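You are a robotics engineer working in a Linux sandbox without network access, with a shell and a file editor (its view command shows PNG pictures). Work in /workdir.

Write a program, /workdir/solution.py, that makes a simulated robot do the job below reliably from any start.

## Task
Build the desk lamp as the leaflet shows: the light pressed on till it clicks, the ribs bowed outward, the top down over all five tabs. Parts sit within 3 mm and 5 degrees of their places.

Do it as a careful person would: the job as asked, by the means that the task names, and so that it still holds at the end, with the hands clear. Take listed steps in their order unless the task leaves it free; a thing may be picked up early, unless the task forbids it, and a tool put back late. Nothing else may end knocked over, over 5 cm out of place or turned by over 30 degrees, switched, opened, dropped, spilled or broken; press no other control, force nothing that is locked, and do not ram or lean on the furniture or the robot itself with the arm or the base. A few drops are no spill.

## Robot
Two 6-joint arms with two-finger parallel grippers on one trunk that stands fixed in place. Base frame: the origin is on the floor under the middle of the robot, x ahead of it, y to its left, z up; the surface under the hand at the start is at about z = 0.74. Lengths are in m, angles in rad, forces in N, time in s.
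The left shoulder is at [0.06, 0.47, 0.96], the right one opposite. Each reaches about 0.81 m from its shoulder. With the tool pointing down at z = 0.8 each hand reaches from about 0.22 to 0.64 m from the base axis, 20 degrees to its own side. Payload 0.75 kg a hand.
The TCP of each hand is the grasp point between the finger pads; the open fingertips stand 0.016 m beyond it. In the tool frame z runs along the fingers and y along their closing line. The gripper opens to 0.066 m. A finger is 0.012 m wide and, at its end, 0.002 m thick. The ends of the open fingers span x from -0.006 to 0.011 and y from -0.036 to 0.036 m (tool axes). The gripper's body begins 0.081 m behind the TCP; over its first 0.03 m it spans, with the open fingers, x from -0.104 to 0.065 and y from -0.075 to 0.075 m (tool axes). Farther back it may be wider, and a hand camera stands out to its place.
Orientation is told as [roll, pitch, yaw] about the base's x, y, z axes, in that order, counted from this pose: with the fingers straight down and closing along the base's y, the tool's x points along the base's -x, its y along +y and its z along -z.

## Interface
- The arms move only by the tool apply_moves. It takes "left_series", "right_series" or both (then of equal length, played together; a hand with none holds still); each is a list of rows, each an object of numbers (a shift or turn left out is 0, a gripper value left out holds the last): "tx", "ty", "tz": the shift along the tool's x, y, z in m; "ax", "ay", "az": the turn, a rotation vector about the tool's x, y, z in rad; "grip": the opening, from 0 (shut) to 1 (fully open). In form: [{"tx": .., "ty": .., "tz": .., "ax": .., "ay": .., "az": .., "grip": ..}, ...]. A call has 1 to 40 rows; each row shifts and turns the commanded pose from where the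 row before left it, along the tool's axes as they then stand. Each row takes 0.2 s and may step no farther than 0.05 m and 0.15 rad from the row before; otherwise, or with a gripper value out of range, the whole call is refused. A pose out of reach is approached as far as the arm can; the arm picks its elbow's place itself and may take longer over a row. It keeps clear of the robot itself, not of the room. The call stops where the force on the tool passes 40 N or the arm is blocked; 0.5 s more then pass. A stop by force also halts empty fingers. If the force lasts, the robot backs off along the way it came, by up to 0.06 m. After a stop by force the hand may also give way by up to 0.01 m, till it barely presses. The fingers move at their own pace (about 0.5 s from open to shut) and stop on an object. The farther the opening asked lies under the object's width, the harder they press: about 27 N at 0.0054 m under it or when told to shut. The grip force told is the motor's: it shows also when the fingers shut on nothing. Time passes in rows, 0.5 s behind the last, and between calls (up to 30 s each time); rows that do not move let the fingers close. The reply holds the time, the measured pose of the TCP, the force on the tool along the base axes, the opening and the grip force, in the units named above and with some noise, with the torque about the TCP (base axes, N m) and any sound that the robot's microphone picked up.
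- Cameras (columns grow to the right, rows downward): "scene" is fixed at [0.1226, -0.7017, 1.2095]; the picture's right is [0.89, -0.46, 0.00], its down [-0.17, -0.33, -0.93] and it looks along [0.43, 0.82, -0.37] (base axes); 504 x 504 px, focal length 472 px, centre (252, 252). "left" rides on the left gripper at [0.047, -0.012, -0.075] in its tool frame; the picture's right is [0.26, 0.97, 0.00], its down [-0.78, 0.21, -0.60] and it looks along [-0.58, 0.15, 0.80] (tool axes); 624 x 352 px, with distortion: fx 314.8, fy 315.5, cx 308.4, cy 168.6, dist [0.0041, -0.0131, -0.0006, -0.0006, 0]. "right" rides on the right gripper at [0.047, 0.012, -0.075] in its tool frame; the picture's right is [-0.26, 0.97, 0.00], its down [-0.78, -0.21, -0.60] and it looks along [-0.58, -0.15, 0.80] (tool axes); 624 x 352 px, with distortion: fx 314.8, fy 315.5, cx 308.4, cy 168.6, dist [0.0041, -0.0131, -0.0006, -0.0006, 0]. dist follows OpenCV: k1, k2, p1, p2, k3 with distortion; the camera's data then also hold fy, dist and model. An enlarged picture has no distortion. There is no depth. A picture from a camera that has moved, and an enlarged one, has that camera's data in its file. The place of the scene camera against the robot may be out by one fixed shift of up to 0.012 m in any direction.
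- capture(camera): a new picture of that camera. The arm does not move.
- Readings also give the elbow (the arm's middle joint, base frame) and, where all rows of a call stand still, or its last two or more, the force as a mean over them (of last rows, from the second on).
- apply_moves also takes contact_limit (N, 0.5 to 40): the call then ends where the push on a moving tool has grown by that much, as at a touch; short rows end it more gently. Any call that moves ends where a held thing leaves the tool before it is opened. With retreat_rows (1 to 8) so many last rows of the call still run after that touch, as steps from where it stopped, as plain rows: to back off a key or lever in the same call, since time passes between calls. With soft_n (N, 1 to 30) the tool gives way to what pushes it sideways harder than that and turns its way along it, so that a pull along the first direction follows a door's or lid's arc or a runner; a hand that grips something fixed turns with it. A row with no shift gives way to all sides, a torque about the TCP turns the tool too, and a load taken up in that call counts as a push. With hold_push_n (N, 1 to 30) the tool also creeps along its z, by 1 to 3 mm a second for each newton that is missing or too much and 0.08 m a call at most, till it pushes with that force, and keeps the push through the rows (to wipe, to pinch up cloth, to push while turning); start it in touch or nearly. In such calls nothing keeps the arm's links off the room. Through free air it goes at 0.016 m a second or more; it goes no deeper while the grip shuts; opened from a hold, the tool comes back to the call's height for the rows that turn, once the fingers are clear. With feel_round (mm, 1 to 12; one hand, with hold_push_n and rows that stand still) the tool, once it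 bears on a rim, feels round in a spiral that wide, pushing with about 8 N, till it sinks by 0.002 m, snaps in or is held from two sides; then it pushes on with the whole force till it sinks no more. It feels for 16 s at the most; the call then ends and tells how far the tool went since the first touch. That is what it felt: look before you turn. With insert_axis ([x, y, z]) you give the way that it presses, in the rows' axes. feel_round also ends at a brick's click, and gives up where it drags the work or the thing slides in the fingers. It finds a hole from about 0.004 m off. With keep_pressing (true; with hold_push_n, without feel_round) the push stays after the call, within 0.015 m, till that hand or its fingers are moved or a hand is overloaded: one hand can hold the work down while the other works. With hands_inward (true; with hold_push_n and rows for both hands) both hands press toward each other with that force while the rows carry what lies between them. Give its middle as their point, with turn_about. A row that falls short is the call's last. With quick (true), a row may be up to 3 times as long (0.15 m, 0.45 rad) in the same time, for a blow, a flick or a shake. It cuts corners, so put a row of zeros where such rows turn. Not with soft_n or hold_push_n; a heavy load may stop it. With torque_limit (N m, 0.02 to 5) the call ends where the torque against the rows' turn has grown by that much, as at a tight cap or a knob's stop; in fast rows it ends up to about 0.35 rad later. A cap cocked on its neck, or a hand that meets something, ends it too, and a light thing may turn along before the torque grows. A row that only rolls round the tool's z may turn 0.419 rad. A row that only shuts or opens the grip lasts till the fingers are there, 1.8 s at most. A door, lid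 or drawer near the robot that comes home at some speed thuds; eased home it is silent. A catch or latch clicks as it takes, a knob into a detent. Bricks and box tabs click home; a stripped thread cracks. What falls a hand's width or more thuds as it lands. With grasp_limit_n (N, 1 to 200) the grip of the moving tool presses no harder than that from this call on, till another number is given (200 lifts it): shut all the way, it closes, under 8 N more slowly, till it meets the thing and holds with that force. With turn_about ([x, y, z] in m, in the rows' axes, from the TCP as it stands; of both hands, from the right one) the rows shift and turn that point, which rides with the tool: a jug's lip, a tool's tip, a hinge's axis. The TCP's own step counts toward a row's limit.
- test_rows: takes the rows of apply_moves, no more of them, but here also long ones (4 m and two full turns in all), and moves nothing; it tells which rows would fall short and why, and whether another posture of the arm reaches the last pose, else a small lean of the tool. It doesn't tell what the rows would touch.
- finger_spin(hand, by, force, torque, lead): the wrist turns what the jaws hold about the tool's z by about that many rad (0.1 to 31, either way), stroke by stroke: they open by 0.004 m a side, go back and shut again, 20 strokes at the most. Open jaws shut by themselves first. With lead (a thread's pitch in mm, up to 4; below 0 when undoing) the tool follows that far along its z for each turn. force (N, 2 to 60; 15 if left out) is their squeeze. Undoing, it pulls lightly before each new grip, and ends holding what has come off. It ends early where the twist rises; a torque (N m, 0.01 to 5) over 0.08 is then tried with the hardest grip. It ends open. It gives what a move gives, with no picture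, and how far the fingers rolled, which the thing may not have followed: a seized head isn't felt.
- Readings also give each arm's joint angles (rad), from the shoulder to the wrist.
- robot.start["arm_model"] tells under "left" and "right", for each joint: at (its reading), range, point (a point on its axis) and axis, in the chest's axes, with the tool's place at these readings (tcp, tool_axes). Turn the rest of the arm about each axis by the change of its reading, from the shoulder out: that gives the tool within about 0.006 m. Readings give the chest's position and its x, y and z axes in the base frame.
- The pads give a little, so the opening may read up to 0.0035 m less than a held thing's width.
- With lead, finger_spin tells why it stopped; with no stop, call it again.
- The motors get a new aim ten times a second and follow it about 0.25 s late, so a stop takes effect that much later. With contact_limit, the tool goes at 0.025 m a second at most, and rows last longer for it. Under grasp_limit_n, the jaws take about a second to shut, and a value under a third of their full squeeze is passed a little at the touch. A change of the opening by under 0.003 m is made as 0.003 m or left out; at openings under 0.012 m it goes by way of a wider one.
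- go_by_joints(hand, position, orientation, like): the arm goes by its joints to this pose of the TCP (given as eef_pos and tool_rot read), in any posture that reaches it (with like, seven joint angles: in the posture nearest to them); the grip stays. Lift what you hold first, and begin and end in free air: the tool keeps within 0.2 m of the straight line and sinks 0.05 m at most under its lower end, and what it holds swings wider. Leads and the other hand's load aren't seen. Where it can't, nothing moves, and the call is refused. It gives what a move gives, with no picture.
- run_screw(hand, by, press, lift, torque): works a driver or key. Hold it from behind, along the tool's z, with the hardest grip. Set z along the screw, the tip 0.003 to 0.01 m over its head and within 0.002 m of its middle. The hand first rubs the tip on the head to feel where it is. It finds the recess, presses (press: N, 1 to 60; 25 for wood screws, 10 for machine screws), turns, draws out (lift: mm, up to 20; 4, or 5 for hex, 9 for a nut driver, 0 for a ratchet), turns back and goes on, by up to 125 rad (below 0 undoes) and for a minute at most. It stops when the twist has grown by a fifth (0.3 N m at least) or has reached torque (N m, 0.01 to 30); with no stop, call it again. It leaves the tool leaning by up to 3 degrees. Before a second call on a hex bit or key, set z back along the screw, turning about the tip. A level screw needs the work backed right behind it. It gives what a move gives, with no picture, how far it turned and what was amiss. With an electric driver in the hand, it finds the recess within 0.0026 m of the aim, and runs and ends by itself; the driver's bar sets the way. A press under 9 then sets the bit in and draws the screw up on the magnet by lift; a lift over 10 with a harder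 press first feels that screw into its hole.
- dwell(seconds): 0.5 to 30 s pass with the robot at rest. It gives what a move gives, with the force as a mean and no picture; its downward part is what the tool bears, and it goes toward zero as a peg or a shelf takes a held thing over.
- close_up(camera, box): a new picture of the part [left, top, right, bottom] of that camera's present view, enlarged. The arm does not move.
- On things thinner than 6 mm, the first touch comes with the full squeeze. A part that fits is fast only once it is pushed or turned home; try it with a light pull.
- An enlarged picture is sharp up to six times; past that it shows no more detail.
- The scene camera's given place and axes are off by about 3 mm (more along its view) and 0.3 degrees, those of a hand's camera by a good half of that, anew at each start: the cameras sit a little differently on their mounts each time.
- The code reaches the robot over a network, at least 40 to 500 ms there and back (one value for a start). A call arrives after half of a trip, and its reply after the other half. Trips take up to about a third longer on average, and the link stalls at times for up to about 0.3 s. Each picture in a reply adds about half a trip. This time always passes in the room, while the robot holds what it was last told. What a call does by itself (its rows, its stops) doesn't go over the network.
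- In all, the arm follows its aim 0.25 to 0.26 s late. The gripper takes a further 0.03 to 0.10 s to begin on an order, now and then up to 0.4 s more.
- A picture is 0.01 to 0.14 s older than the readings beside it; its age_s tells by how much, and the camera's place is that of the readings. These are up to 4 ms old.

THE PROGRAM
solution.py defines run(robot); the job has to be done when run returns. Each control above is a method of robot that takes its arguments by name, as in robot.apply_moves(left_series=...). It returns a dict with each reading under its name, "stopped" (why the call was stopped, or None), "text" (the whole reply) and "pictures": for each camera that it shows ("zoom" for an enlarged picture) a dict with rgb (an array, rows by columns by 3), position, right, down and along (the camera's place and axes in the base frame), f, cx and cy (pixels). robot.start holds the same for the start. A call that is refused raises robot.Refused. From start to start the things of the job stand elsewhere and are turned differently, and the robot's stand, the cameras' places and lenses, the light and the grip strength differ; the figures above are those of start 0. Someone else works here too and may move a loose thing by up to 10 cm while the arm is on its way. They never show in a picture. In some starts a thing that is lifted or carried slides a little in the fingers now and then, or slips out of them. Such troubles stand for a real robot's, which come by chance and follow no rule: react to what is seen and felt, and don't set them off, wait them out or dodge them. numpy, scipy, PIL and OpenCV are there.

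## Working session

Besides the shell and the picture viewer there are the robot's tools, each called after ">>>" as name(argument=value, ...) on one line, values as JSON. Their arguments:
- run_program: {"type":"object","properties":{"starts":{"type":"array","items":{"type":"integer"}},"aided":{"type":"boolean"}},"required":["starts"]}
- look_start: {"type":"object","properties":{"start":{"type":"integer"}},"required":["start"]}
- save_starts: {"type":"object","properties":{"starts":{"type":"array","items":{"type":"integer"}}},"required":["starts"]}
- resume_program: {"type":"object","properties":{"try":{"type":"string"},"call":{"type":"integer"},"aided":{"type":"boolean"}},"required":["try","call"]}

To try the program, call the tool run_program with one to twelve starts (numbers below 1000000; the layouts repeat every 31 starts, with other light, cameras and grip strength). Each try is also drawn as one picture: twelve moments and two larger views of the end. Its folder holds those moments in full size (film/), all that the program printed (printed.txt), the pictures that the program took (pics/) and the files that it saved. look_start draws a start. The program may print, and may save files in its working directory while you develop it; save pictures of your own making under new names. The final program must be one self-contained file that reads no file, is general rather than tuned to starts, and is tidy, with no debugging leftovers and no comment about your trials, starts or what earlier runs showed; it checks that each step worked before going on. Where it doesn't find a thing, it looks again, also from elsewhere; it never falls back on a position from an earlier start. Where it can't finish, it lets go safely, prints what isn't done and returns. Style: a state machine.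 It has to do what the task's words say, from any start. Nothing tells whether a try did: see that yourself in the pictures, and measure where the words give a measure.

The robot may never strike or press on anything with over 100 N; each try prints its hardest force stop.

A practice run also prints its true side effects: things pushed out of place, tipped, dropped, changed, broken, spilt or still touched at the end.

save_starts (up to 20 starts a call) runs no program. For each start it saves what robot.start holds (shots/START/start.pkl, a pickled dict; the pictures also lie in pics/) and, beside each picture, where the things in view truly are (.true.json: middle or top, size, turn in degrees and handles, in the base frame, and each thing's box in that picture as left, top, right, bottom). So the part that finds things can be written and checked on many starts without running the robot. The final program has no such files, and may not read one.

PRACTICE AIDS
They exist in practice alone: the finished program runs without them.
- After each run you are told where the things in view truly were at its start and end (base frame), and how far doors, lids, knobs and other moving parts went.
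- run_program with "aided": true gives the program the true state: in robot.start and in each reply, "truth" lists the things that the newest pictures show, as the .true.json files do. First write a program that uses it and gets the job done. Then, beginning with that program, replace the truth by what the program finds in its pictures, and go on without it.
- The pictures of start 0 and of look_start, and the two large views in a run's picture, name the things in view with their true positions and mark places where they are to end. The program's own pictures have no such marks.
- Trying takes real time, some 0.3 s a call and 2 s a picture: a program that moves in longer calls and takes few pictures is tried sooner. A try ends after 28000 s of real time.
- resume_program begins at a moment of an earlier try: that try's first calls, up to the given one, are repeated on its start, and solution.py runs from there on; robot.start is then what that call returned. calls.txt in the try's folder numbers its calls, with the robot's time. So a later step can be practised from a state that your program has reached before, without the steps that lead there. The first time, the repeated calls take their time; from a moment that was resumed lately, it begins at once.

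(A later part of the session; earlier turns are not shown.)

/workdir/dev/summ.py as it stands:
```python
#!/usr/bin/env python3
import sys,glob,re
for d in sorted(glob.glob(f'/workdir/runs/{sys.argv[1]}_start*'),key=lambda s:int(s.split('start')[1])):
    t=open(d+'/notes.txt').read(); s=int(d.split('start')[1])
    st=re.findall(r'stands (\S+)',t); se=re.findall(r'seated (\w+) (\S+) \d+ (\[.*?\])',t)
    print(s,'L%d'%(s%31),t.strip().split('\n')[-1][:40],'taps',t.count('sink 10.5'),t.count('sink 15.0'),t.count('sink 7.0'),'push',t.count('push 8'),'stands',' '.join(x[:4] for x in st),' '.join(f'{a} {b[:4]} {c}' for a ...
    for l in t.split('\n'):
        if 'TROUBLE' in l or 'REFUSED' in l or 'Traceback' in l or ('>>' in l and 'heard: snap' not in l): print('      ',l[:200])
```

```bash
cd /workdir/dev; ./summ.py 059 | tail -30; cat ../runs/059_start99/notes.txt | head -80
```

```text
95 L2 388|684 == finish real 1161 taps 5 1 1 push 1 stands 0.94 0.95 0.91 0.97 0.96 tube 0.93 [0.31 -0.35 0.51] top 0.87 [-0.22 -0.05 -1.49]
96 L3 540|1135 == finish real 1597 taps 6 1 1 push 1 stands 0.95 0.98 0.95 0.92 0.92 tube 0.94 [-0.59 0.18 1.34] top 0.94 [-0.06 -0.39 -1.10]
       203|401 !! TROUBLE fetch_block the fingers missed the block
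       391|825 !! TROUBLE take_rib the rib is not where it was
       422|888   >> stopped in row 9 (left hand): the force on the tool passed its limit at 46 N (the readings are from after the stop); the commanded pose is now the measured one | 
       422|888 !! TROUBLE take_rib the left arm fell short: stopped in row 9 (left hand): the force on the tool passed its limit at 46 N (the readings are from after the stop); the commanded pose is now the 
97 L4 399|672 == finish real 1061 taps 6 1 1 push 1 stands 0.93 0.93 0.91 0.94 0.90 tube 0.93 [0.49 -0.20 1.01] top 0.91 [0.64 0.23 -1.05]
98 L5 487|879 == finish real 1346 taps 7 1 2 push 1 stands 0.87 0.93 0.89 0.87 0.86 tube 0.94 [-1.7 0.5 1.4] top 0.85 [-1.5 -0.8 -0.7]
       102|176 !! TROUBLE press_light the base is not where it was
99 L6 274|504 == recover real 929 taps 0 0 0 push 0 stands  
       56|94 !! TROUBLE place_base the base is not where it was
       88|155 !! TROUBLE place_base there is no room for the base
       114|203 !! TROUBLE place_base there is no room for the base
       140|252 !! TROUBLE place_base there is no room for the base
       168|307 !! TROUBLE place_base there is no room for the base
       194|358 !! TROUBLE place_base there is no room for the base
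       220|404 !! TROUBLE place_base there is no room for the base
       248|458 !! TROUBLE place_base there is no room for the base
       274|504 !! TROUBLE place_base there is no room for the base
100 L7 458|851 == finish real 1258 taps 5 1 1 push 1 stands 0.95 0.91 0.92 0.93 0.91 tube 0.98 [-0.36 0.13 0.88] top 0.91 [0.00 -0.20 -0.77]
       173|306   >> stopped in row 5 (left hand): the held thing left the tool; the commanded pose is now the measured one | 
       173|306 !! TROUBLE set_round the left arm fell short: stopped in row 5 (left hand): the held thing left the tool; the commanded pose is now the measured one
101 L8 512|884 == finish real 1461 taps 6 1 1 push 1 stands 0.77 0.83 0.87 0.79 0.80 tube 0.94 [1.17 -0.16 1.14] top 0.85 [1.46 -0.61 -1.02]
       142|232 !! TROUBLE press_light the base is not where it was
102 L9 443|824 == finish real 1228 taps 6 1 1 push 1 stands 0.88 0.92 0.80 0.79 0.89 tube 0.94 [0.21 -0.12 1.36] top 0.86 [0.10 0.45 -1.29]
       77|141 !! TROUBLE place_base the base is not where it was
103 L10 413|691 == finish real 1195 taps 5 1 1 push 1 stands 0.86 0.93 0.86 0.90 0.87 tube 0.93 [-0.17 0.08 1.20] top 0.79 [0.38 0.15 -0.75]
104 L11 380|622 == finish real 1061 taps 7 1 1 push 1 stands 0.89 0.93 0.89 0.90 0.89 tube 0.91 [0.31 0.81 1.00] top 0.90 [0.06 1.29 -0.98]
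110 L17 390|723 == finish real 1096 taps 5 1 1 push 1 stands 0.83 0.94 0.89 0.87 0.90 tube 0.92 [0.66 0.21 0.98] top 0.88 [1.35 1.39 -1.49]
111 L18 429|820 == finish real 1332 taps 7 1 1 push 1 stands 0.94 0.97 0.88 0.93 0.92 tube 0.97 [0.47 -0.29 1.11] top 0.88 [0.54 0.26 -0.34]
0|0 == survey real 1
14|14   spotted base 0.982 [593.3 90.3 765.0]
17|18   sight left 1.000 0.967 208 d [18.4 2.4 -4.0] tilt 2.9 rise 3.9
20|22   sight left 1.000 0.981 208 d [-0.4 1.7 -1.2] tilt 0.831 rise -2.1
24|29   sight left 1.000 0.981 209 d [-2.1 2.1 -0.9] tilt 0.508 rise 2.1
28|34   sight left 1.000 1.000 210 d [1.5 -0.6 1.1] tilt 0.052 rise 0.424
32|41   sight right 1.000 0.981 206 d [-4.7 -20.2 -7.8] tilt 3.6 rise 2.8
35|45   sight right 0.964 0.981 206 d [0.12 -0.02 -0.18] tilt 0.361 rise -0.544
39|52   sight right 0.446 0.845 174 d [1.0 -1.8 -1.4] tilt 0.444 rise 2.2
42|56   sight right 0.893 0.947 196 d [0.50 -0.30 -0.76] tilt 0.102 rise 0.496
42|56   spotted block 0.573 [387.2 23.6 760.0]
42|56   spotted light 1.000 [278.1 315.4 740.0]
42|56   spotted top 1.000 [592.0 654.0 746.0]
42|56   spotted tube 0.984 [411.0 302.0 768.0]
45|77   tube True (0.9444444444444444, 136)
45|77 == decide real 193
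45|77 == place_base real 193
49|82   measure base 0.857 [1.00 1.00] 207 d [12.3 -3.0 -0.8] tilt 0.308
54|92    settle left [-1.4 2.2 -1.1] [-0.28 -0.00 0.15] trim [0.0 -2.3 5.0 0.0 0.0 0.0]
55|94    settle left [-0.45 0.97 -0.67] [0.02 0.22 0.16] trim [0.0 -4.6 10.0 0.0 0.0 0.0]
56|94   measure base -0.089 [0.05] 9 d [-0.0 -11.4 3.8] tilt 0.152
56|94 !! TROUBLE place_base the base is not where it was
56|94 == recover real 230
62|103 == survey real 240
76|117   spotted base 0.929 [547.5 81.5 765.0]
79|122   sight left 0.946 0.977 215 d [0.39 0.61 0.38] tilt 0.146 rise 0.262
83|128   sight left 0.946 0.977 212 d [-0.85 0.49 0.42] tilt 0.392 rise 1.742
83|128   spotted block 0.366 [388.5 25.2 760.0]
86|147   spotted block 0.787 [387.0 24.0 760.0]
86|147   spotted light 1.000 [277.7 315.6 740.0]
86|147   spotted top 1.000 [592.7 653.7 746.0]
86|147   spotted tube 0.828 [412.0 308.0 768.0]
88|155   tube True (0.9305555555555556, 134)
88|155 == decide real 337
88|155 == place_base real 337
88|155 !! TROUBLE place_base there is no room for the base
88|155 == recover real 337
90|158 == survey real 339
104|171   spotted base 0.929 [551.7 81.3 765.0]
107|175   sight left 0.946 0.977 215 d [-0.67 0.46 -0.07] tilt 0.178 rise 0.681
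111|181   sight left 0.946 0.982 213 d [0.56 -0.77 -0.11] tilt 0.318 rise 1.390
111|181   spotted block 0.755 [391.0 23.0 760.0]
111|181   spotted light 1.000 [280.8 314.9 740.0]
111|181   spotted top 1.000 [594.5 654.0 746.0]
111|181   spotted tube 0.955 [416.8 298.8 768.0]
114|203   tube True (0.9652777777777778, 139)
114|203 == decide real 409
114|203 == place_base real 409
114|203 !! TROUBLE place_base there is no room for the base
114|203 == recover real 409
116|206 == survey real 412
130|219   spotted base 0.929 [548.0 82.6 765.0]
133|223   sight left 0.946 0.991 218 d [-0.46 0.57 -0.11] tilt 0.167 rise 0.640
137|229   sight left 0.929 0.977 212 d [-0.82 0.25 -0.19] tilt 0.347 rise 1.592
137|229   spotted block 0.597 [387.0 25.0 760.0]
137|229   spotted light 1.000 [278.3 316.0 740.0]
137|229   spotted top 1.000 [594.0 655.0 746.0]
137|229   spotted tube 0.969 [410.4 303.8 768.0]
140|252   tube True (0.9166666666666666, 132)
140|252 == decide real 489
140|252 == place_base real 489
140|252 !! TROUBLE place_base there is no room for the base
140|252 == recover real 489
142|254 == survey real 491
156|268   spotted base 0.929 [549.1 83.1 765.0]
159|272   sight left 0.946 0.977 215 d [0.45 -0.33 -0.24] tilt 0.034 rise 0.317
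163|278   sight left 0.929 0.982 213 d [0.27 -0.32 0.23] tilt 0.201 rise 0.527
163|278   spotted block 0.349 [387.9 24.8 760.0]
166|299   spotted block 0.787 [388.0 24.0 760.0]
166|299   spotted light 1.000 [278.3 316.7 740.0]
166|299   spotted top 1.000 [594.3 656.3 746.0]
166|299   spotted tube 0.812 [414.8 306.8 768.0]
168|307   tube True (0.9513888888888888, 137)
168|307 == decide real 578
168|307 == place_base real 578
168|307 !! TROUBLE place_base there is no room for the base
168|307 == recover real 579
170|309 == survey real 580
184|323   spotted base 0.929 [550.0 81.0 765.0]
187|327   sight left 0.946 0.968 213 d [0.32 -0.46 -0.28] tilt 0.027 rise 0.348
```

```bash
cd /workdir/dev; cat p4_plan.py
```

```text
from p3_arm import *  # DBG


# ---------------------------------------------------------------- room and reach

TIP = np.array([3.0, 0.0, 16.0]) * MM      # the middle between the fingertips, in the tool's frame
PINCH = {"base": (16 * MM, 0.5 * MM), "top": (34 * MM, 4 * MM),      # width and height at which a part is taken
         "light": (49 * MM, 6 * MM), "tube": (56 * MM, 88 * MM)}
RIB_GRASP = pose(np.diag([1.0, -1.0, -1.0]), np.array([6.0, 0.0, 74.0]) * MM)
PADS = np.array([3.0, 0.0, 8.0]) * MM      # where the fingers bear on a rib
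OVER_BLOCK = 0.07
LEAFLET_FOOT, LEAFLET_SLOPE, LEAFLET_TOP = 0.61, 0.3, 1.01


def hand_points(opening):
    """Points on the outside of the gripper, in the tool's frame."""
    half = opening / MM / 2
    fingers = [(3 - s / 22 + i * (5 + s / 3), j * (half + out), 16 - s) for s in (0, 22, 44, 66)
               for i in (-1, 1) for j in (-1, 1) for out in (0.07 * s, 2 + 0.37 * s)]
    rail = [(x, y, z) for x, z in ((-16, -75), (22, -75), (-36, -95), (30, -95)) for y in range(-76, 77, 38)]
    camera = [(x, y, z) for x, z in ((45, -73), (65, -80)) for y in (-30, 0, 30)]
    bracket = [(x, y, z) for x, z in ((-40, -85), (-70, -108), (-102, -95), (-118, -118)) for y in (-22, 22)]
    return np.vstack([np.array(fingers + rail + camera + bracket) * MM, ring(48, -150, 8), ring(48, -200, 8)])


def posts(part, T):
    """The room that a part takes, as upright cylinders: x, y, radius and the height of the top."""
    return np.array([(*(T[:2, 3] + y * T[:2, 1]), radius, T[2, 3] - part.level + TABLE + part.height) for y, radius in part.posts])


def through(stops):
    return stops[:1] + [T for pair in zip(stops, stops[1:]) for T in between(*pair)]


def swept(part, A, B):
    return np.vstack([posts(part, T) for T in through([A, B])])


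def gap(one, other):
    if not len(one) or not len(other):
        return 1.0
    return (norm(one[:, None, :2] - other[None, :, :2]) - one[:, None, 2] - other[None, :, 2]).min()


def apart(points, obstacles):
    """How far these points stay from the obstacles and above the table."""
    aside = norm(points[:, None, :2] - obstacles[None, :, :2]) - obstacles[:, 2]
    above = points[:, None, 2] - obstacles[:, 3]
    distances = np.hypot(np.maximum(aside, 0), np.maximum(above, 0)) + np.minimum(np.maximum(aside, above), 0)
    return min(distances.min(initial=1.0), points[:, 2].min() - TABLE)


def clearance(T, opening, obstacles, wall):
    """How far the gripper at T stays from the obstacles, the table and the leaflet behind them."""
    points = carry(T, hand_points(opening))
    before = np.maximum(wall + LEAFLET_SLOPE * (points[:, 2] - TABLE) - points[:, 0], points[:, 2] - LEAFLET_TOP)
    points[:32, 2] = np.maximum(points[:32, 2], TABLE + 0.015)
    return min(apart(points, obstacles), before.min() + 0.01)


def backed(T, by):
    return T @ pose(None, (0, 0, -by))


def raised(side, T, z):
    """T at that height or above, drawn toward the shoulder as far as the arm needs."""
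    T = shifted(T, UP * max(0.0, z - T[2, 3]))
    wrist = T[:3, 3] - T[:3, 2] * HAND - SHOULDER[side]
    excess = norm(wrist[:2]) - np.sqrt((WRIST_REACH - MM) ** 2 - wrist[2] ** 2)
    return shifted(T, -max(0.0, excess) * unit(wrist * (1, 1, 0)))


def pinch(side, part, T, turn, lean):
    """The tool pose that takes a round part, turned from the arm's own direction and leaning outward."""
    R = tool_axes(bearing(side, T[:3, 3]) + turn, lean)
    return pose(R, T[:3, 3] + UP * (PINCH[part.name][1] + 5 * MM * np.sin(lean)) - R @ TIP)


def opening_for(part):
    return min(Arm.OPENING, PINCH[part.name][0] + 0.024)


def pinch_serves(side, part, places, turn, lean, obstacles, least):
    """Whether this grasp can take the part at its first place and bring it to the others."""
    first = pinch(side, part, places[0], turn, lean)
    grasps = [T @ inverse(places[0]) @ first for T in places]
    way = through([backed(first, 0.08), first, grasps[-1]])
    if not reaches(side, *way) or not all(reaches(side, shifted(T, 0.05 * UP)) for T in grasps):
        return False
    wall = max(LEAFLET_FOOT, places[0][0, 3] + part.radius)
    return all(clearance(backed(T, by), opening_for(part), obstacles, wall) > least
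               for T in grasps for by in (0, 0.04, 0.08))


def choose_pinch(side, part, places, obstacles, leans=(0.0, 0.3, 0.5, 0.65, 0.8)):
    """The most upright grasp, as turn and lean, that serves at all these places of the part."""
    for least in (0.012, 0.004):
        for lean in leans:
            for turn in (0, 0.3, -0.3, 0.45, -0.45, 0.6, -0.6, 0.9, -0.9, 1.3, -1.3, 1.7, -1.7):
                if pinch_serves(side, part, places, turn, lean, obstacles, least):
                    return turn, lean
    return None


def free_places(part, T, keep_out, later):
    """Places for a loose part, the nearest first, where the left hand can take it straight from above."""
    places = grid_poses(np.arange(0.28, 0.56, 0.025), np.arange(-0.05, 0.62, 0.025), part.level)
    for place in places[np.argsort(norm(places[:, :3, 3] - T[:3, 3]))]:
        if (0.29 < norm(place[:2, 3] - SHOULDER["left"][:2]) < 0.545 and place[0, 3] - part.radius > 0.25
                and gap(posts(part, place), keep_out) > 0.025 and choose_pinch("left", part, [place], later, (0.0,))):
            yield place


def plan_shift(part, T, obstacles, keep_out, later):
    """Which arm brings a loose part to which free place, with which grasp; None if neither can."""
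    for side in ("left", "right"):
        if choose_pinch(side, part, [T], obstacles):
            for place, _ in zip(free_places(part, T, keep_out, later), range(40)):
                place = place @ flat_pose(0, 0, 0, yaw_of(T) + bearing(side, place[:3, 3]) - bearing(side, T[:3, 3]))
                grasp = choose_pinch(side, part, [T, place], obstacles)
                if grasp:
                    return side, place, grasp
    return None


def tube_grasp(lean, roll, way):
    """A grasp across the fallen tube near its end, in its frame: the fingers lean along it and are rolled round it."""
    R = rot_y(roll) @ tool_axes(way * np.pi / 2, way * lean)
    return pose(R, (0, -0.033, 0) - R @ PADS)


def plan_righting(T, obstacles):
    """Which arm takes the fallen tube with which grasp, and where it stands it up; None if neither can."""
    wall = max(LEAFLET_FOOT, carry(T @ LYING, TUBE.hull)[:, 0].max())
    places = [place for place, _ in zip(free_places(TUBE, T, obstacles, obstacles), range(30))][::5]
    for least, lean, roll, side, end, way in product((0.012, 0.006), (0.8, 0.95, 0.6, 0.4, 0.2, 0.0), (0.0, 0.3, -0.3, 0.5, -0.5),
                                                     SHOULDER, (0.0, np.pi), (1, -1)):
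        lying, grasp = T @ flat_pose(0, 0, 0, end), tube_grasp(lean, roll, way)
        first = lying @ grasp
        if not reaches(side, first) or min(clearance(backed(first, by), Arm.OPENING, obstacles, wall) for by in (0, 0.04, 0.08)) < least:
            continue
        for place, turn in product(places, (0, 0.5, -0.5, 1, -1, 1.5, -1.5, 2, -2, 2.5, -2.5, 3)):
            place = place @ flat_pose(0, 0, 0, yaw_of(lying) + turn)
            last = place @ inverse(LYING) @ grasp
            stops = [backed(first, 0.08), first, raised(side, first, 0.92), raised(side, last, 0.92), last, backed(last, 0.09)]
            if (reaches(side, last) and min(clearance(B, Arm.OPENING, obstacles, LEAFLET_FOOT) for B in stops[-2:]) > least
                    and reaches(side, *through(stops), bend=0.3)):
                return side, lying, grasp, place
    return None


def block_grasp(T, lean, height=0.0):
    """The right hand takes the block across its width at its right end, leaning away from the ribs.
    With a height, the pose on the way down to that grasp."""
    along = T[:3, 1] * np.sign(T[1, 1])
    R = tool_axes(np.arctan2(along[1], along[0]), lean)
    return pose(R, T[:3, 3] - (0.097 + 0.4 * height) * along + (height - 0.010) * UP - R @ TIP)


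def block_posture(A, B, bends=(0.35, 0.2, 0.13), spare=0.0):
    """The right hand's lean, and whether its wrist is flipped, to slide the block from A to B with the
    wrist well bent; None if the arm cannot do it."""
    for bend, lean, flip in product(bends, (0.8, 0.93, 0.67), (False, True)):
        stops = [block_grasp(A, lean, OVER_BLOCK), block_grasp(A, lean), block_grasp(B, lean), block_grasp(B, lean, OVER_BLOCK)]
        if reaches("right", *through(stops), spare=spare, flip=flip, bend=bend):
            return lean, flip
    return None


def slot_pose(base, k):
    """Where the k-th rib stands in the base."""
    return base @ flat_pose(0, 0, 0, k * FIFTH) @ flat_pose(SLOT_RADIUS, 0, 0)


def slots_in_reach(base, spare=0.0):
    grasps = [slot_pose(base, k) @ RIB_GRASP for k in range(5)]
    return all(reaches("left", shifted(T, by * UP) @ flat_pose(0, 0, 0, roll), spare=spare)
               for T in grasps for by in (0, 0.16) for roll in (-0.06, 0.06))


def ribs_in_reach(block, seats, spare=0.0):
    return all(reaches("left", shifted(block @ RIB_SEATS[k] @ RIB_GRASP, 0.05 * UP), spare=spare) for k in seats)


def block_goal(block, seats, obstacles):
    """The nearest place for the block from which the left hand can take every rib."""
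    part, yaw = block_with(()), yaw_of(block)
    places = grid_poses(np.arange(0.29, 0.46, 0.02), np.arange(-0.02, 0.2, 0.02), part.level, yaw + np.arange(-2, 3) * 0.2)
    costs = norm(places[:, :3, 3] - block[:3, 3]) + 0.15 * norm(places[:, :3, 0] - block[:3, 0])
    for T in places[np.argsort(costs)]:
        if (ribs_in_reach(T, seats, 0.018) and posts(part, T)[:, 0].min() > 0.275
                and gap(swept(part, block, T), obstacles) > 0.012
                and block_posture(T, T, (0.22,), 0.012) and block_posture(block, T, (0.22,))):
            return T
    return None


def base_goal(base, lane, block, loose):
    """Where to build: within easy reach of the left arm, clear of the block's lane, and with as
    little as may be in the way. The base is turned so that no slot needs the wrist's blind angle."""
    best, least = None, np.inf
    for T in grid_poses(np.arange(0.30, 0.53, 0.02), np.arange(0.14, 0.5, 0.02), BASE.level):
        distance = norm(T[:2, 3] - SHOULDER["left"][:2])
        if not 0.36 < distance < 0.465 or gap(posts(BASE, T), lane) < 0.025:
            continue
        off = wrap(yaw_of(base) - bearing("left", T[:3, 3]), FIFTH)
        T = T @ flat_pose(0, 0, 0, yaw_of(base) - off + np.copysign(max(abs(off), 0.4), off))
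        way = swept(BASE, base, T)
        if gap(way, block) < min(0.015, gap(posts(BASE, base), block) - MM):
            continue
        cost = norm(T[:3, 3] - base[:3, 3]) + 2 * abs(distance - 0.42) + 0.3 * sum(gap(way, x) < 0.015 for x in loose)
        if cost < least:
            best, least = T, cost
    return best
```

```bash
cd /workdir/dev; sed -n 1,420p p5_job.py
```

```text
from p4_plan import *  # DBG


# ---------------------------------------------------------------- the job

ON_TABLE = np.array([10 * MM, 10 * MM, 1.5 * MM, 0.005, 0.005, 0.1])     # how far a fit may stray from its guess
IN_HAND = np.array([3 * MM, 3 * MM, 4 * MM, 0.01, 0.01, 0.03])
NEAR_SEAT = np.array([3 * MM, 3 * MM, 0.01, 0.01, 0.01, 0.03])
ANYHOW = np.array([0.03, 0.03, 0.03, 0.1, 0.1, 0.1])
RIB_STANDING = np.array([3 * MM, 3 * MM, 0.05 * MM, 0.01, 0.0005, 0.01])
RIB_IN_SLOT = np.array([2 * MM, 2 * MM, 3 * MM, 0.04, 0.04, 0.02])
RIB_SWINGING = np.array([0.05 * MM, 0.02 * MM, 0.05 * MM, 0.0003, 0.15, 0.0003])
RIB_HANGING = np.array([0.05 * MM, 1 * MM, 0.05 * MM, 0.01, 0.15, 0.01])
RIB_OPENING = 0.022
NOTHING = np.zeros((0, 4))
CRUISE = 0.985
PARK = {"left": pose(tool_axes(0.0), (0.33, 0.52, 1.03)), "right": pose(tool_axes(0.0), (0.31, -0.45, 1.03))}
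SURVEY = (("right", 0.29, -0.33, 0.0), ("right", 0.28, -0.18, 0.0), ("left", 0.28, 0.12, -0.35),
          ("left", 0.26, 0.15, 0.05), ("left", 0.27, 0.35, 0.0), ("left", 0.30, 0.55, 0.0))
SURVEY_SHIFTS = ((0.0, 0.0, 0.0), (0.04, 0.04, 0.25), (-0.03, 0.02, -0.25))
STATIONS = {"left": ((0, -0.3, 0.3), (0.8, -0.1, 0.3), (-0.8, -0.1, 0.3), (0, 0.3, 0.38)),      # turn, lean, distance
            "right": ((0, -0.1, 0.33), (0.6, 0.3, 0.36), (-0.6, 0.2, 0.33), (0, 0.5, 0.5))}
ALL_ROUND = ((0, -0.3, 0.28), (1.3, -0.2, 0.28), (2.5, -0.2, 0.28), (-1.3, -0.2, 0.28), (-2.5, -0.2, 0.28))
LEAST_MATCH = {"base": 0.5, "top": 0.62, "light": 0.6, "tube": 0.3, "block": 0.42}
RIM = {"light": 9 * MM, "tube": 20 * MM, "rib": RIB_TAB, "top": 12 * MM}      # how far over its seat a part bears if it misses
TAPS = [0.6 * MM * np.sqrt(k) * np.array([np.sin(2.4 * k), np.cos(2.4 * k)]) for k in range(14)]
MOST_TROUBLES, MOST_STEPS = 8, 80


class Job:
    """The state machine. Each state does one step, checks it and names the next; a step that does
    not work out leads to recover, after which decide goes on from how things then stand."""

    def __init__(self, robot):
        self.robot = robot
        self.calibration = Calibration({side: camera_mount(robot.start, side) for side in SHOULDER})
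        self.arms = {side: Arm(robot, side, self.calibration) for side in SHOULDER}
        self.left, self.right = self.arms["left"], self.arms["right"]
        self.seats = list(range(5))       # the block's seats that still hold a rib
        self.ribs = []                    # the ribs in the base, as their directions from its middle
        self.parts = {"base": BASE, "light": PUCK, "tube": TUBE, "top": TOP, "block": block_with(self.seats)}
        self.at = {}                      # where the parts are that stand on the table by themselves
        self.fitted = []                  # the round parts that are on the lamp
        self.unchecked = None             # the last of them, till it has been seen to sit in its place
        self.load = None                  # what a hand carries
        self.site = None                  # where the base was last slid to
        self.block_home = None
        self.troubles = 0

    def run(self, state):
        steps = 0
        while state is not None:
            self.robot.checkpoint(self, state.__name__)  # DBG
            if state.__name__ == self.robot.cfg.get("stop"): return  # DBG
            steps += 1
            if state != self.give_up and (self.troubles > MOST_TROUBLES or steps > MOST_STEPS):
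                state = self.give_up
            try:
                state = state()
            except (Trouble, self.robot.Refused) as trouble:
                print(f"{state.__name__}: {trouble}")
                self.robot.note("!! TROUBLE", state.__name__, trouble)  # DBG
                self.troubles += 1
                state = None if state == self.give_up else self.recover
        print("Not done: " + ", ".join(self.undone()) if self.undone() else "The lamp is built.")

    def undone(self):
        steps = [f"the {name} is not on the lamp" for name in ("light", "tube", "top") if name not in self.fitted]
        steps += [f"{5 - len(self.ribs)} of the ribs are not in the base"] * (len(self.ribs) < 5)
        steps += [f"the {self.unchecked} was not seen to sit in its place"] * bool(self.unchecked)
        return steps + ["the block is not back in its place"] * self.block_away()

    # ------------------------------------------------------------ what stands where

    def slot(self, direction):
        """The base's slot that lies nearest to this direction from its middle."""
        return slot_pose(self.at["base"], round((direction - yaw_of(self.at["base"])) / FIFTH))

    def free_slot(self):
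        return self.slot(self.ribs[-1] + FIFTH if self.ribs else 0.0)

    def block_away(self):
        if self.block_home is None or "block" not in self.at:
            return False
        off = difference(self.block_home, self.at["block"])
        return bool(norm(off[:2]) > 0.035 or abs(wrap(off[5], np.pi)) > 0.3)

    def obstacles(self, *but):
        rows = [posts(self.parts[name], T) for name, T in self.at.items() if name not in but]
        if self.fitted and "base" in self.at and "base" not in but:
            height = RIB_TOP + 0.01 if self.ribs else self.parts[self.fitted[-1]].height
            rows.append([(*self.at["base"][:2, 3], 0.078 if self.ribs else 0.03, BASE.level + height)])
        return np.vstack(rows + [NOTHING])

    def bodies(self, *but):
        """Convex bodies of the things that may hide an edge."""
        bodies = [carry(T, self.parts[name].hull) for name, T in self.at.items() if name in ("light", "tube") and name not in but]
        bodies += [carry(self.seat_of(name), self.parts[name].hull) for name in self.fitted if name not in but]
        ribs = [self.slot(direction) for direction in self.ribs if "ribs" not in but]
        if "block" in self.at and "block" not in but:
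            ribs += [self.at["block"] @ RIB_SEATS[k] for k in self.seats]
        return bodies + [carry(T, RIB_CORNERS) for T in ribs]

    def seat_of(self, name):
        return shifted(self.at["base"], UP * (RIB_BODY + 6 * MM if name == "top" else 0.0))

    def place_for_block(self, obstacles):
        goal = block_goal(self.at["block"], self.seats, obstacles)
        if goal is None:
            raise Trouble("there is no place for the block within the left hand's reach")
        return goal

    def lane(self):
        """The room that the block needs on its way to the left hand."""
        return swept(self.parts["block"], self.at["block"], self.place_for_block(NOTHING))

    def set_seats(self, seats):
        self.seats, self.parts["block"] = seats, block_with(seats)

    # ------------------------------------------------------------ getting about

    def travel(self, arm, T, flip=False):
        """Brings the empty hand to T, over everything on the table."""
        if arm.target[2, 3] < CRUISE - 0.02:
            arm.go(raised(arm.side, arm.target, CRUISE))
        q = backward(arm.shoulder, T)
        q = self.calibration.joints(arm.side, raised(arm.side, T, CRUISE), flipped(q) if flip else q)
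        try:
            arm.swing(q)
        except self.robot.Refused:
            halfway = (arm.goal + q) / 2
            arm.swing(backward(arm.shoulder, raised(arm.side, forward(arm.shoulder, halfway), CRUISE + 0.03), halfway))
            arm.swing(q)
        if T[2, 3] < CRUISE:
            arm.go(T)

    def park(self, arm):
        if norm(arm.target[:3, 3] - PARK[arm.side][:3, 3]) > 0.03:
            self.travel(arm, PARK[arm.side])

    def bring(self, place):
        """Carries the load to a pose, just over what stands on the way."""
        load, obstacles = self.load, self.obstacles()
        arm, first, last = load.arm, load.arm.target, place @ inverse(load.held)
        for level in np.arange(min(first[2, 3], last[2, 3]), 1.05, 0.01):
            stops = [raised(arm.side, first, level), raised(arm.side, last, level), last]
            if all(clearance(T, arm.width, obstacles, 1.0) > 0.012 and apart(carry(T @ load.held, load.hull), obstacles) > 0.012
                   for T in [stops[0]] + between(*stops[:2], 0.015, 0.2)):
                break
        self.robot.note("  bring at", level)  # DBG
        arm.anchor()
        arm.move(*(B for A, B in zip([first] + stops, stops) if norm(difference(A, B)) > 1e-4))
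        load.check()

    def station(self, arm, point, turn, lean, distance):
        """A pose from which the camera sees the point between the fingers; None if the arm has none."""
        mount = self.calibration.mounts[arm.side]
        for more, farther in chain(*(product(np.arange(0, 1.1, 0.1), steps) for steps in ((0.0, 0.03, 0.06, 0.1), (0.15, 0.2)))):
            R = tool_axes(bearing(arm.side, point) + turn, lean + more)
            sight = (distance + farther) * mount[:3, :3] @ unit(np.array([0, -0.15, 1]))
            T = pose(R, point - R @ (sight + mount[:3, 3]))
            if reaches(arm.side, T) and T[2, 3] > 0.935 and 0.2 < T[0, 3] < 0.6:
                return T
        return None

    def view_from_above(self, arm, point, turn, lean, distance):
        """Goes to where the camera sees the point, turned as nearly as may be that far from the arm's own direction."""
        for angle in (turn, 0.7 * turn, 0.35 * turn, 0.0, 0.5, -0.5):
            T = self.station(arm, point, angle, lean, distance)
            if T is not None:
                self.park(self.right if arm is self.left else self.left)
                return self.travel(arm, T)
        raise Trouble(f"the {arm.side} camera cannot get a view of its work")

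    # ------------------------------------------------------------ looking

    def sight_base(self, arm, stations, least):
        """Looks at the base from these stations and lets the calibration learn from it."""
        for station in stations:
            near = self.at["base"]
            if self.station(arm, near[:3, 3], *station) is None:
                continue
            self.view_from_above(arm, near[:3, 3], *station)
            slack = 0.03 if self.calibration.looks(arm.side) > 1 else 0.07
            view = arm.look(near[:3, 3], BASE.radius + slack)
            T, match = spot(view, BASE, near[:2, 3], (slack, slack))
            if match < 0.35:
                raise Trouble("the base is not where it was")
            T, share, count = fit(view, BASE.edges, T, ANYHOW, 6 * MM, self.bodies())
            if share > 0.6 and count > 100:
                self.at["base"] = self.calibration.learn(arm.side, view.q, inverse(view.pose) @ T)
            self.robot.note("  sight", arm.side, match, share, count, "d", (T[:3, 3] - near[:3, 3]) / MM, "tilt", tilt_of(T) / DEG, "rise", self.calibration.rise)  # DBG
        if self.calibration.looks(arm.side, here=True) < least:
            raise Trouble(f"the {arm.side} camera did not see the base well enough")

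    def arm_for(self, point):
        return self.left if point[1] > -0.05 else self.right

    def find(self, models, views, last=None, level=None):
        """The best match for a part's models in these views, apart from where other parts stand. Where
        there is no good one, a hand looks again, at the part's last place and at the likeliest ones."""
        name = models[0].name

        def matches(pictures):
            for view in pictures:
                view.pose = self.calibration.camera(view.side, view.q)
                for part in models:
                    T, match = spot(view, part, level=level)
                    if T is not None and gap(posts(part, T), self.obstacles()) > -0.02:
                        yield match, T

        def closer_looks(places):
            for point in places:
                arm = self.arm_for(point)
                if self.station(arm, point, 0, -0.2, 0.4) is not None:
                    self.view_from_above(arm, point, 0, -0.2, 0.4)
                    yield arm.look()

        ranked = sorted(matches(views), key=lambda found: -found[0])
        places = [T[:3, 3] for T in [last] + [T for _, T in ranked[:2]] if T is not None]
        for match, T in chain(ranked[:1], matches(closer_looks(places))):
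            self.robot.note("  spotted", name, match, T[:3, 3] / MM)  # DBG
            if match > LEAST_MATCH[name]:
                return T
        raise Trouble(f"the {name} is not to be seen")

    def find_tube(self, views, last):
        """Finds the tube, and tells from above it whether it stands or has fallen over."""
        point = self.find([TUBE, FALLEN_TUBE], views, last)[:3, 3]
        arm = self.arm_for(point)
        self.view_from_above(arm, point, 0, -0.2, 0.32)
        view = arm.look(point, 0.12)
        for part in (TUBE, FALLEN_TUBE):
            T, _ = spot(view, part, point[:2], (0.06, 0.06))
            self.robot.note("  tube", part is TUBE, T is not None and fit(view, part.edges, T, ON_TABLE, 5 * MM, self.bodies())[1:])  # DBG
            if T is not None and fit(view, part.edges, T, ON_TABLE, 5 * MM, self.bodies())[1] > 0.45:
                self.parts["tube"] = part
                return T
        raise Trouble("the tube neither stands nor lies on the table")

    def find_base(self, views, last):
        """Finds the base, and has both cameras learn from it if they have not yet."""
        T = self.find([BASE], [view for view in views if view.side == "left"], last)
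        if last is None or norm(T[:3, 3] - last[:3, 3]) > 0.02:
            self.calibration.base_moved()
        self.at["base"] = last if self.calibration.looks("left", here=True) else T
        if self.calibration.looks("left") > 2:
            self.sight_base(self.left, STATIONS["left"][:2], 1)
        else:
            self.sight_base(self.left, STATIONS["left"], 2)
        if not self.calibration.looks("right"):
            self.sight_base(self.right, STATIONS["right"], 1)

    def find_lamp(self, views, last):
        """Finds the base by its tube, once the ribs hide much of it."""
        T = self.find([TUBE], views, last, BASE.level)
        self.view_from_above(self.left, T[:3, 3] + 0.03 * UP, 0, -0.3, 0.3)
        view = self.left.look(T[:3, 3] + 0.03 * UP, 0.1)
        T, match = spot(view, TUBE, T[:2, 3], (0.03, 0.03), BASE.level)
        if T is None:
            raise Trouble("the lamp is not where it was")
        self.at["base"] = flat_pose(*T[:3, 3], yaw_of(last))
        T, share, _ = fit(view, BASE.edges, self.at["base"], ON_TABLE, 4 * MM, self.bodies())
        self.robot.note("  lamp", match, share, _, difference(last, T) * 1000)  # DBG
        if share < 0.5 and match < LEAST_MATCH["tube"]:
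            del self.at["base"]
            raise Trouble("the lamp is not where it was")
        moved = norm(T[:2, 3] - last[:2, 3]) > (4 * MM if share > 0.5 else 10 * MM)
        self.at["base"] = flat_pose(*T[:2, 3], BASE.level, yaw_of(T)) if moved else last

    def check_table(self, arm):
        """Makes sure that no part in view has left its place."""
        view = arm.look()
        for name, T in self.at.items():
            if (view.classes(carry(T, ring(14) + self.parts[name].middle * (name != "block"))) == MAT).mean() > 0.7:
                raise Trouble(f"the {name} is not where it was")

    def measure(self, arm, name, slack=0.0):
        """Measures a standing part from where the arm is; slack is how far off it may be."""
        part, before = self.parts[name], self.at[name]
        view = arm.look(carry(before, part.middle), np.hypot(part.radius, part.height / 3) + 0.006 + slack)
        spotted, match = spot(view, part, before[:2, 3], (slack + 0.015,) * 2, before[2, 3])
        guesses = [before] + [spotted] * int(match > LEAST_MATCH[name] - 0.1)
        edges = clear_of_ribs(part.edges, carry(inverse(before), view.pose[:3, 3]), self.seats if name == "block" else ())
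        fits = [fit(view, edges, T, ON_TABLE, 5 * MM, self.bodies(name)) for T in guesses]
        T, share, count = max(fits, key=lambda result: result[2])
        self.robot.note("  measure", name, match, np.array([f[1] for f in fits]), count, "d", (T[:3, 3] - before[:3, 3]) / MM, "tilt", tilt_of(T) / DEG)  # DBG
        if count < 30 or share < (0.2 if len(guesses) > 1 else 0.5):
            if len(guesses) == 1:
                raise Trouble(f"the {name} is not where it was")
            T = spotted
        yaw = yaw_of(before) + (wrap(yaw_of(T) - yaw_of(before), part.period) if part.period else 0)
        self.at[name] = flat_pose(*T[:2, 3], before[2, 3], yaw)
        return flat_pose(*T[:3, 3], yaw)

    def measure_rib(self, guess):
        """Measures a rib that stands in the block, from close above it, where it shows against the mat."""
        view = self.left.look(carry(guess, (0.006, 0, 0.06)), 0.065)
        spread = np.array([4 * MM, 4 * MM, 1.5 * MM, 0.02, 0.01, 0.02])
        behind = self.bodies("block") + [carry(self.at["base"], BASE.hull)]
        T, share, count = fit(view, RIB_EDGES[RIB_EDGES[:, 2] > MM], guess, spread, 5 * MM, behind)
        self.robot.note("  rib", share, count, difference(guess, T)[:3] / MM, difference(guess, T)[3:] / DEG)  # DBG
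        if share > 0.4 and count > 15:
            return T
        if not (view.classes(carry(guess, RIB_TAB_TOP)) == PLYWOOD).any():
            raise Trouble("the rib is not where it was")
        return guess

    def measure_standing_rib(self, slot):
        """Measures a rib that the hand has just left in the base, if need be from farther back."""
        for _ in range(2):
            view = self.left.look(carry(slot, (0.006, 0, 0.06)), 0.065)
            rows = rib_silhouette(carry(inverse(slot), view.pose[:3, 3]), BLONDNESS)
            fits = [fit(view, rows[rows[:, 2] > MM], shifted(slot, height * UP), RIB_IN_SLOT) for height in (0.0, 7 * MM, 14 * MM)]
            T, share, _ = max(fits, key=lambda result: result[1] - 15 * (result[0][2, 3] - slot[2, 3]))
            self.robot.note("  stands", share, np.array([f[1] for f in fits]), difference(slot, T)[:3] / MM, difference(slot, T)[3:] / DEG)  # DBG
            if share > 0.4:
                return T
            self.left.move(backed(self.left.target, 0.025), speed=0.09)
        raise Trouble("the rib does not stand in its slot")

    def measure_held_rib(self, view, coarse, fine, lowest):
        """Measures how the rib sits in the fingers, where it may slide and swing: first in the whole
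        view, then in an enlarged picture of its foot, which is returned."""
        load, arm = self.load, self.left
        pads = carry(arm.tool, PADS)
        T = find_held_rib(view, load.pose, pads, coarse, lowest)
        self.robot.note("  held coarse", view.shade, difference(load.pose, T) * 1000)  # DBG
        view = arm.look(carry(T, (0.009, 0.002, -0.004)), 0.018)
        T, share = fit_rib(view, T, pads, fine, 1.2 * MM, lowest)
        self.robot.note("  held", share, difference(load.pose @ pose(None, -RIB_TAB * UP), T @ pose(None, -RIB_TAB * UP)) * 1000, "tilt", tilt_of(T) / DEG, [t["tilt"] for t in self.robot.true("plywood rib") if norm(t["centre"] - carry(T, (0, 0, 0.056))) < 0.02])  # DBG
        if share > 0.5:
            load.held = inverse(arm.tool) @ T
        return view

    def sight_seat(self, seat):
        """Measures the load, which may have slid in the fingers, and its seat, which it hangs just over."""
        load, arm, base = self.load, self.left, self.at["base"]
        view = arm.look() if load.name == "rib" else arm.look(carry(load.pose, self.parts[load.name].middle), 0.08)
        if load.name != "top" and seat is not load.origin:
            spread = np.array([5 * MM, 5 * MM, 2 * MM, 0.01, 0.01, 0.03])
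            seen, share, count = fit(view, BASE.edges, base, spread, 3 * MM, self.bodies() + [carry(load.pose, load.hull)])
            self.robot.note("  base here", share, count, difference(base, seen) * 1000)  # DBG
            if share < 0.4:
                raise Trouble("the base is not where it was")
            if share > 0.6 and count > 30:
                seat = seen @ inverse(base) @ seat
        if load.name == "rib":
            view = self.measure_held_rib(view, RIB_SWINGING, RIB_HANGING, -RIB_TAB - MM)
            spread = np.array([2 * MM, 2 * MM, 0.1 * MM, 0.001, 0.001, 0.01])
            seen, share, _ = fit(view, SLOT_EDGES, seat, spread, 2.5 * MM, [carry(load.pose, piece) for piece in RIB_PIECES])
            self.robot.note("  slot", share, _, difference(seat, seen) * 1000)  # DBG
            return seen if share > 0.5 else seat
        T, share, _ = fit(view, self.parts[load.name].edges, load.pose, IN_HAND, 6 * MM)
        self.robot.note("  held", share, _, difference(load.pose, T) * 1000)  # DBG
        if share > 0.4:
            load.held = inverse(arm.tool) @ T
        return seat

    # ------------------------------------------------------------ taking and leaving

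    def take(self, arm, name, turn, lean, by=None):
        """Grips a round part, or the base by the part that stands in its middle."""
        handle = self.parts[by or name]
        self.view_from_above(arm, carry(self.at[name], self.parts[name].middle), turn, max(lean - 0.3, -0.2), 0.27)
        back = TABLE + handle.height - handle.level - PINCH[handle.name][1] + 0.012
        return self.close_in(arm, name, handle, lambda T: pinch(arm.side, handle, T, turn, lean), back)

    def close_in(self, arm, name, handle, grasp_for, back):
        """Measures a part from above and again from just behind its grasp, and grips it; returns its pose then."""
        self.check_table(arm)
        near = backed(grasp_for(self.measure(arm, name, 0.025)), back)
        self.travel(arm, backed(near, 0.04))
        arm.move(near, opening=opening_for(handle))
        arm.settle(near, 1.5 * MM, 2)
        grasp = grasp_for(self.measure(arm, name))
        arm.move(grasp, speed=0.06)
        self.robot.note("  at grasp", difference(grasp, arm.tool)[:3] / MM, difference(grasp, arm.tool)[3:] / DEG)  # DBG
        width = arm.grip(0.0, 12 if handle is TUBE else 200)
        self.robot.note("  gripped", name, width / MM, arm.reply[arm.side + "_gripper_force"])  # DBG
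        if abs(width + MM - PINCH[handle.name][0]) > 4 * MM:
            raise Trouble(f"the fingers missed the {name}")
        T = self.measure(arm, name)
        self.robot.note("  in hand", name, (inverse(arm.tool) @ T)[:3, 3] / MM)  # DBG
        return T

    def lift(self, arm, name, turn, lean):
        self.load = Load(arm, name, self.take(arm, name, turn, lean), self.parts[name].hull)
        del self.at[name]

    def draw_rib(self, rib, origin):
        """Grips a standing rib from just above it and draws it out of its slot."""
        arm, grasp = self.left, rib @ RIB_GRASP
        arm.grip(RIB_OPENING)
        arm.move(grasp, speed=0.06)
        arm.settle(grasp, 1.0 * MM, 2)
        if not 1.5 * MM < arm.grip(0.0, 200) < 6 * MM:
            raise Trouble("the fingers missed the rib")
        x, _, z, _, pitch, _ = difference(RIB_GRASP, inverse(flat_pose(*rib[:3, 3], yaw_of(rib))) @ arm.tool)
        self.robot.note("  before", difference(RIB_GRASP, inverse(rib) @ arm.tool) * 1000)  # DBG
        self.load = Load(arm, "rib", arm.tool @ inverse(RIB_GRASP @ motion([x, 0, z, 0, pitch, 0])), RIB_CORNERS)
        self.load.origin = origin
        self.measure_held_rib(arm.look(), RIB_STANDING, RIB_STANDING, MM)
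        arm.move(shifted(arm.target, 0.03 * UP), speed=0.03)
        self.load.check()

    def leave(self, arm, wider=0.022, to=None):
        """Lets go and draws the hand back: along its fingers, unless a pose is given."""
        self.load = None
        arm.relax()
        arm.grip(arm.width + wider)
        arm.move(backed(arm.target, 0.09) if to is None else to, speed=0.09)
        arm.anchor()
        arm.grip(Arm.OPENING)

    def put_down(self, place):
        """Stands the carried round part on the table."""
        load = self.load
        self.bring(shifted(place, 0.008 * UP))
        load.arm.move(shifted(place, -0.003 * UP) @ inverse(load.held), speed=0.03)
```

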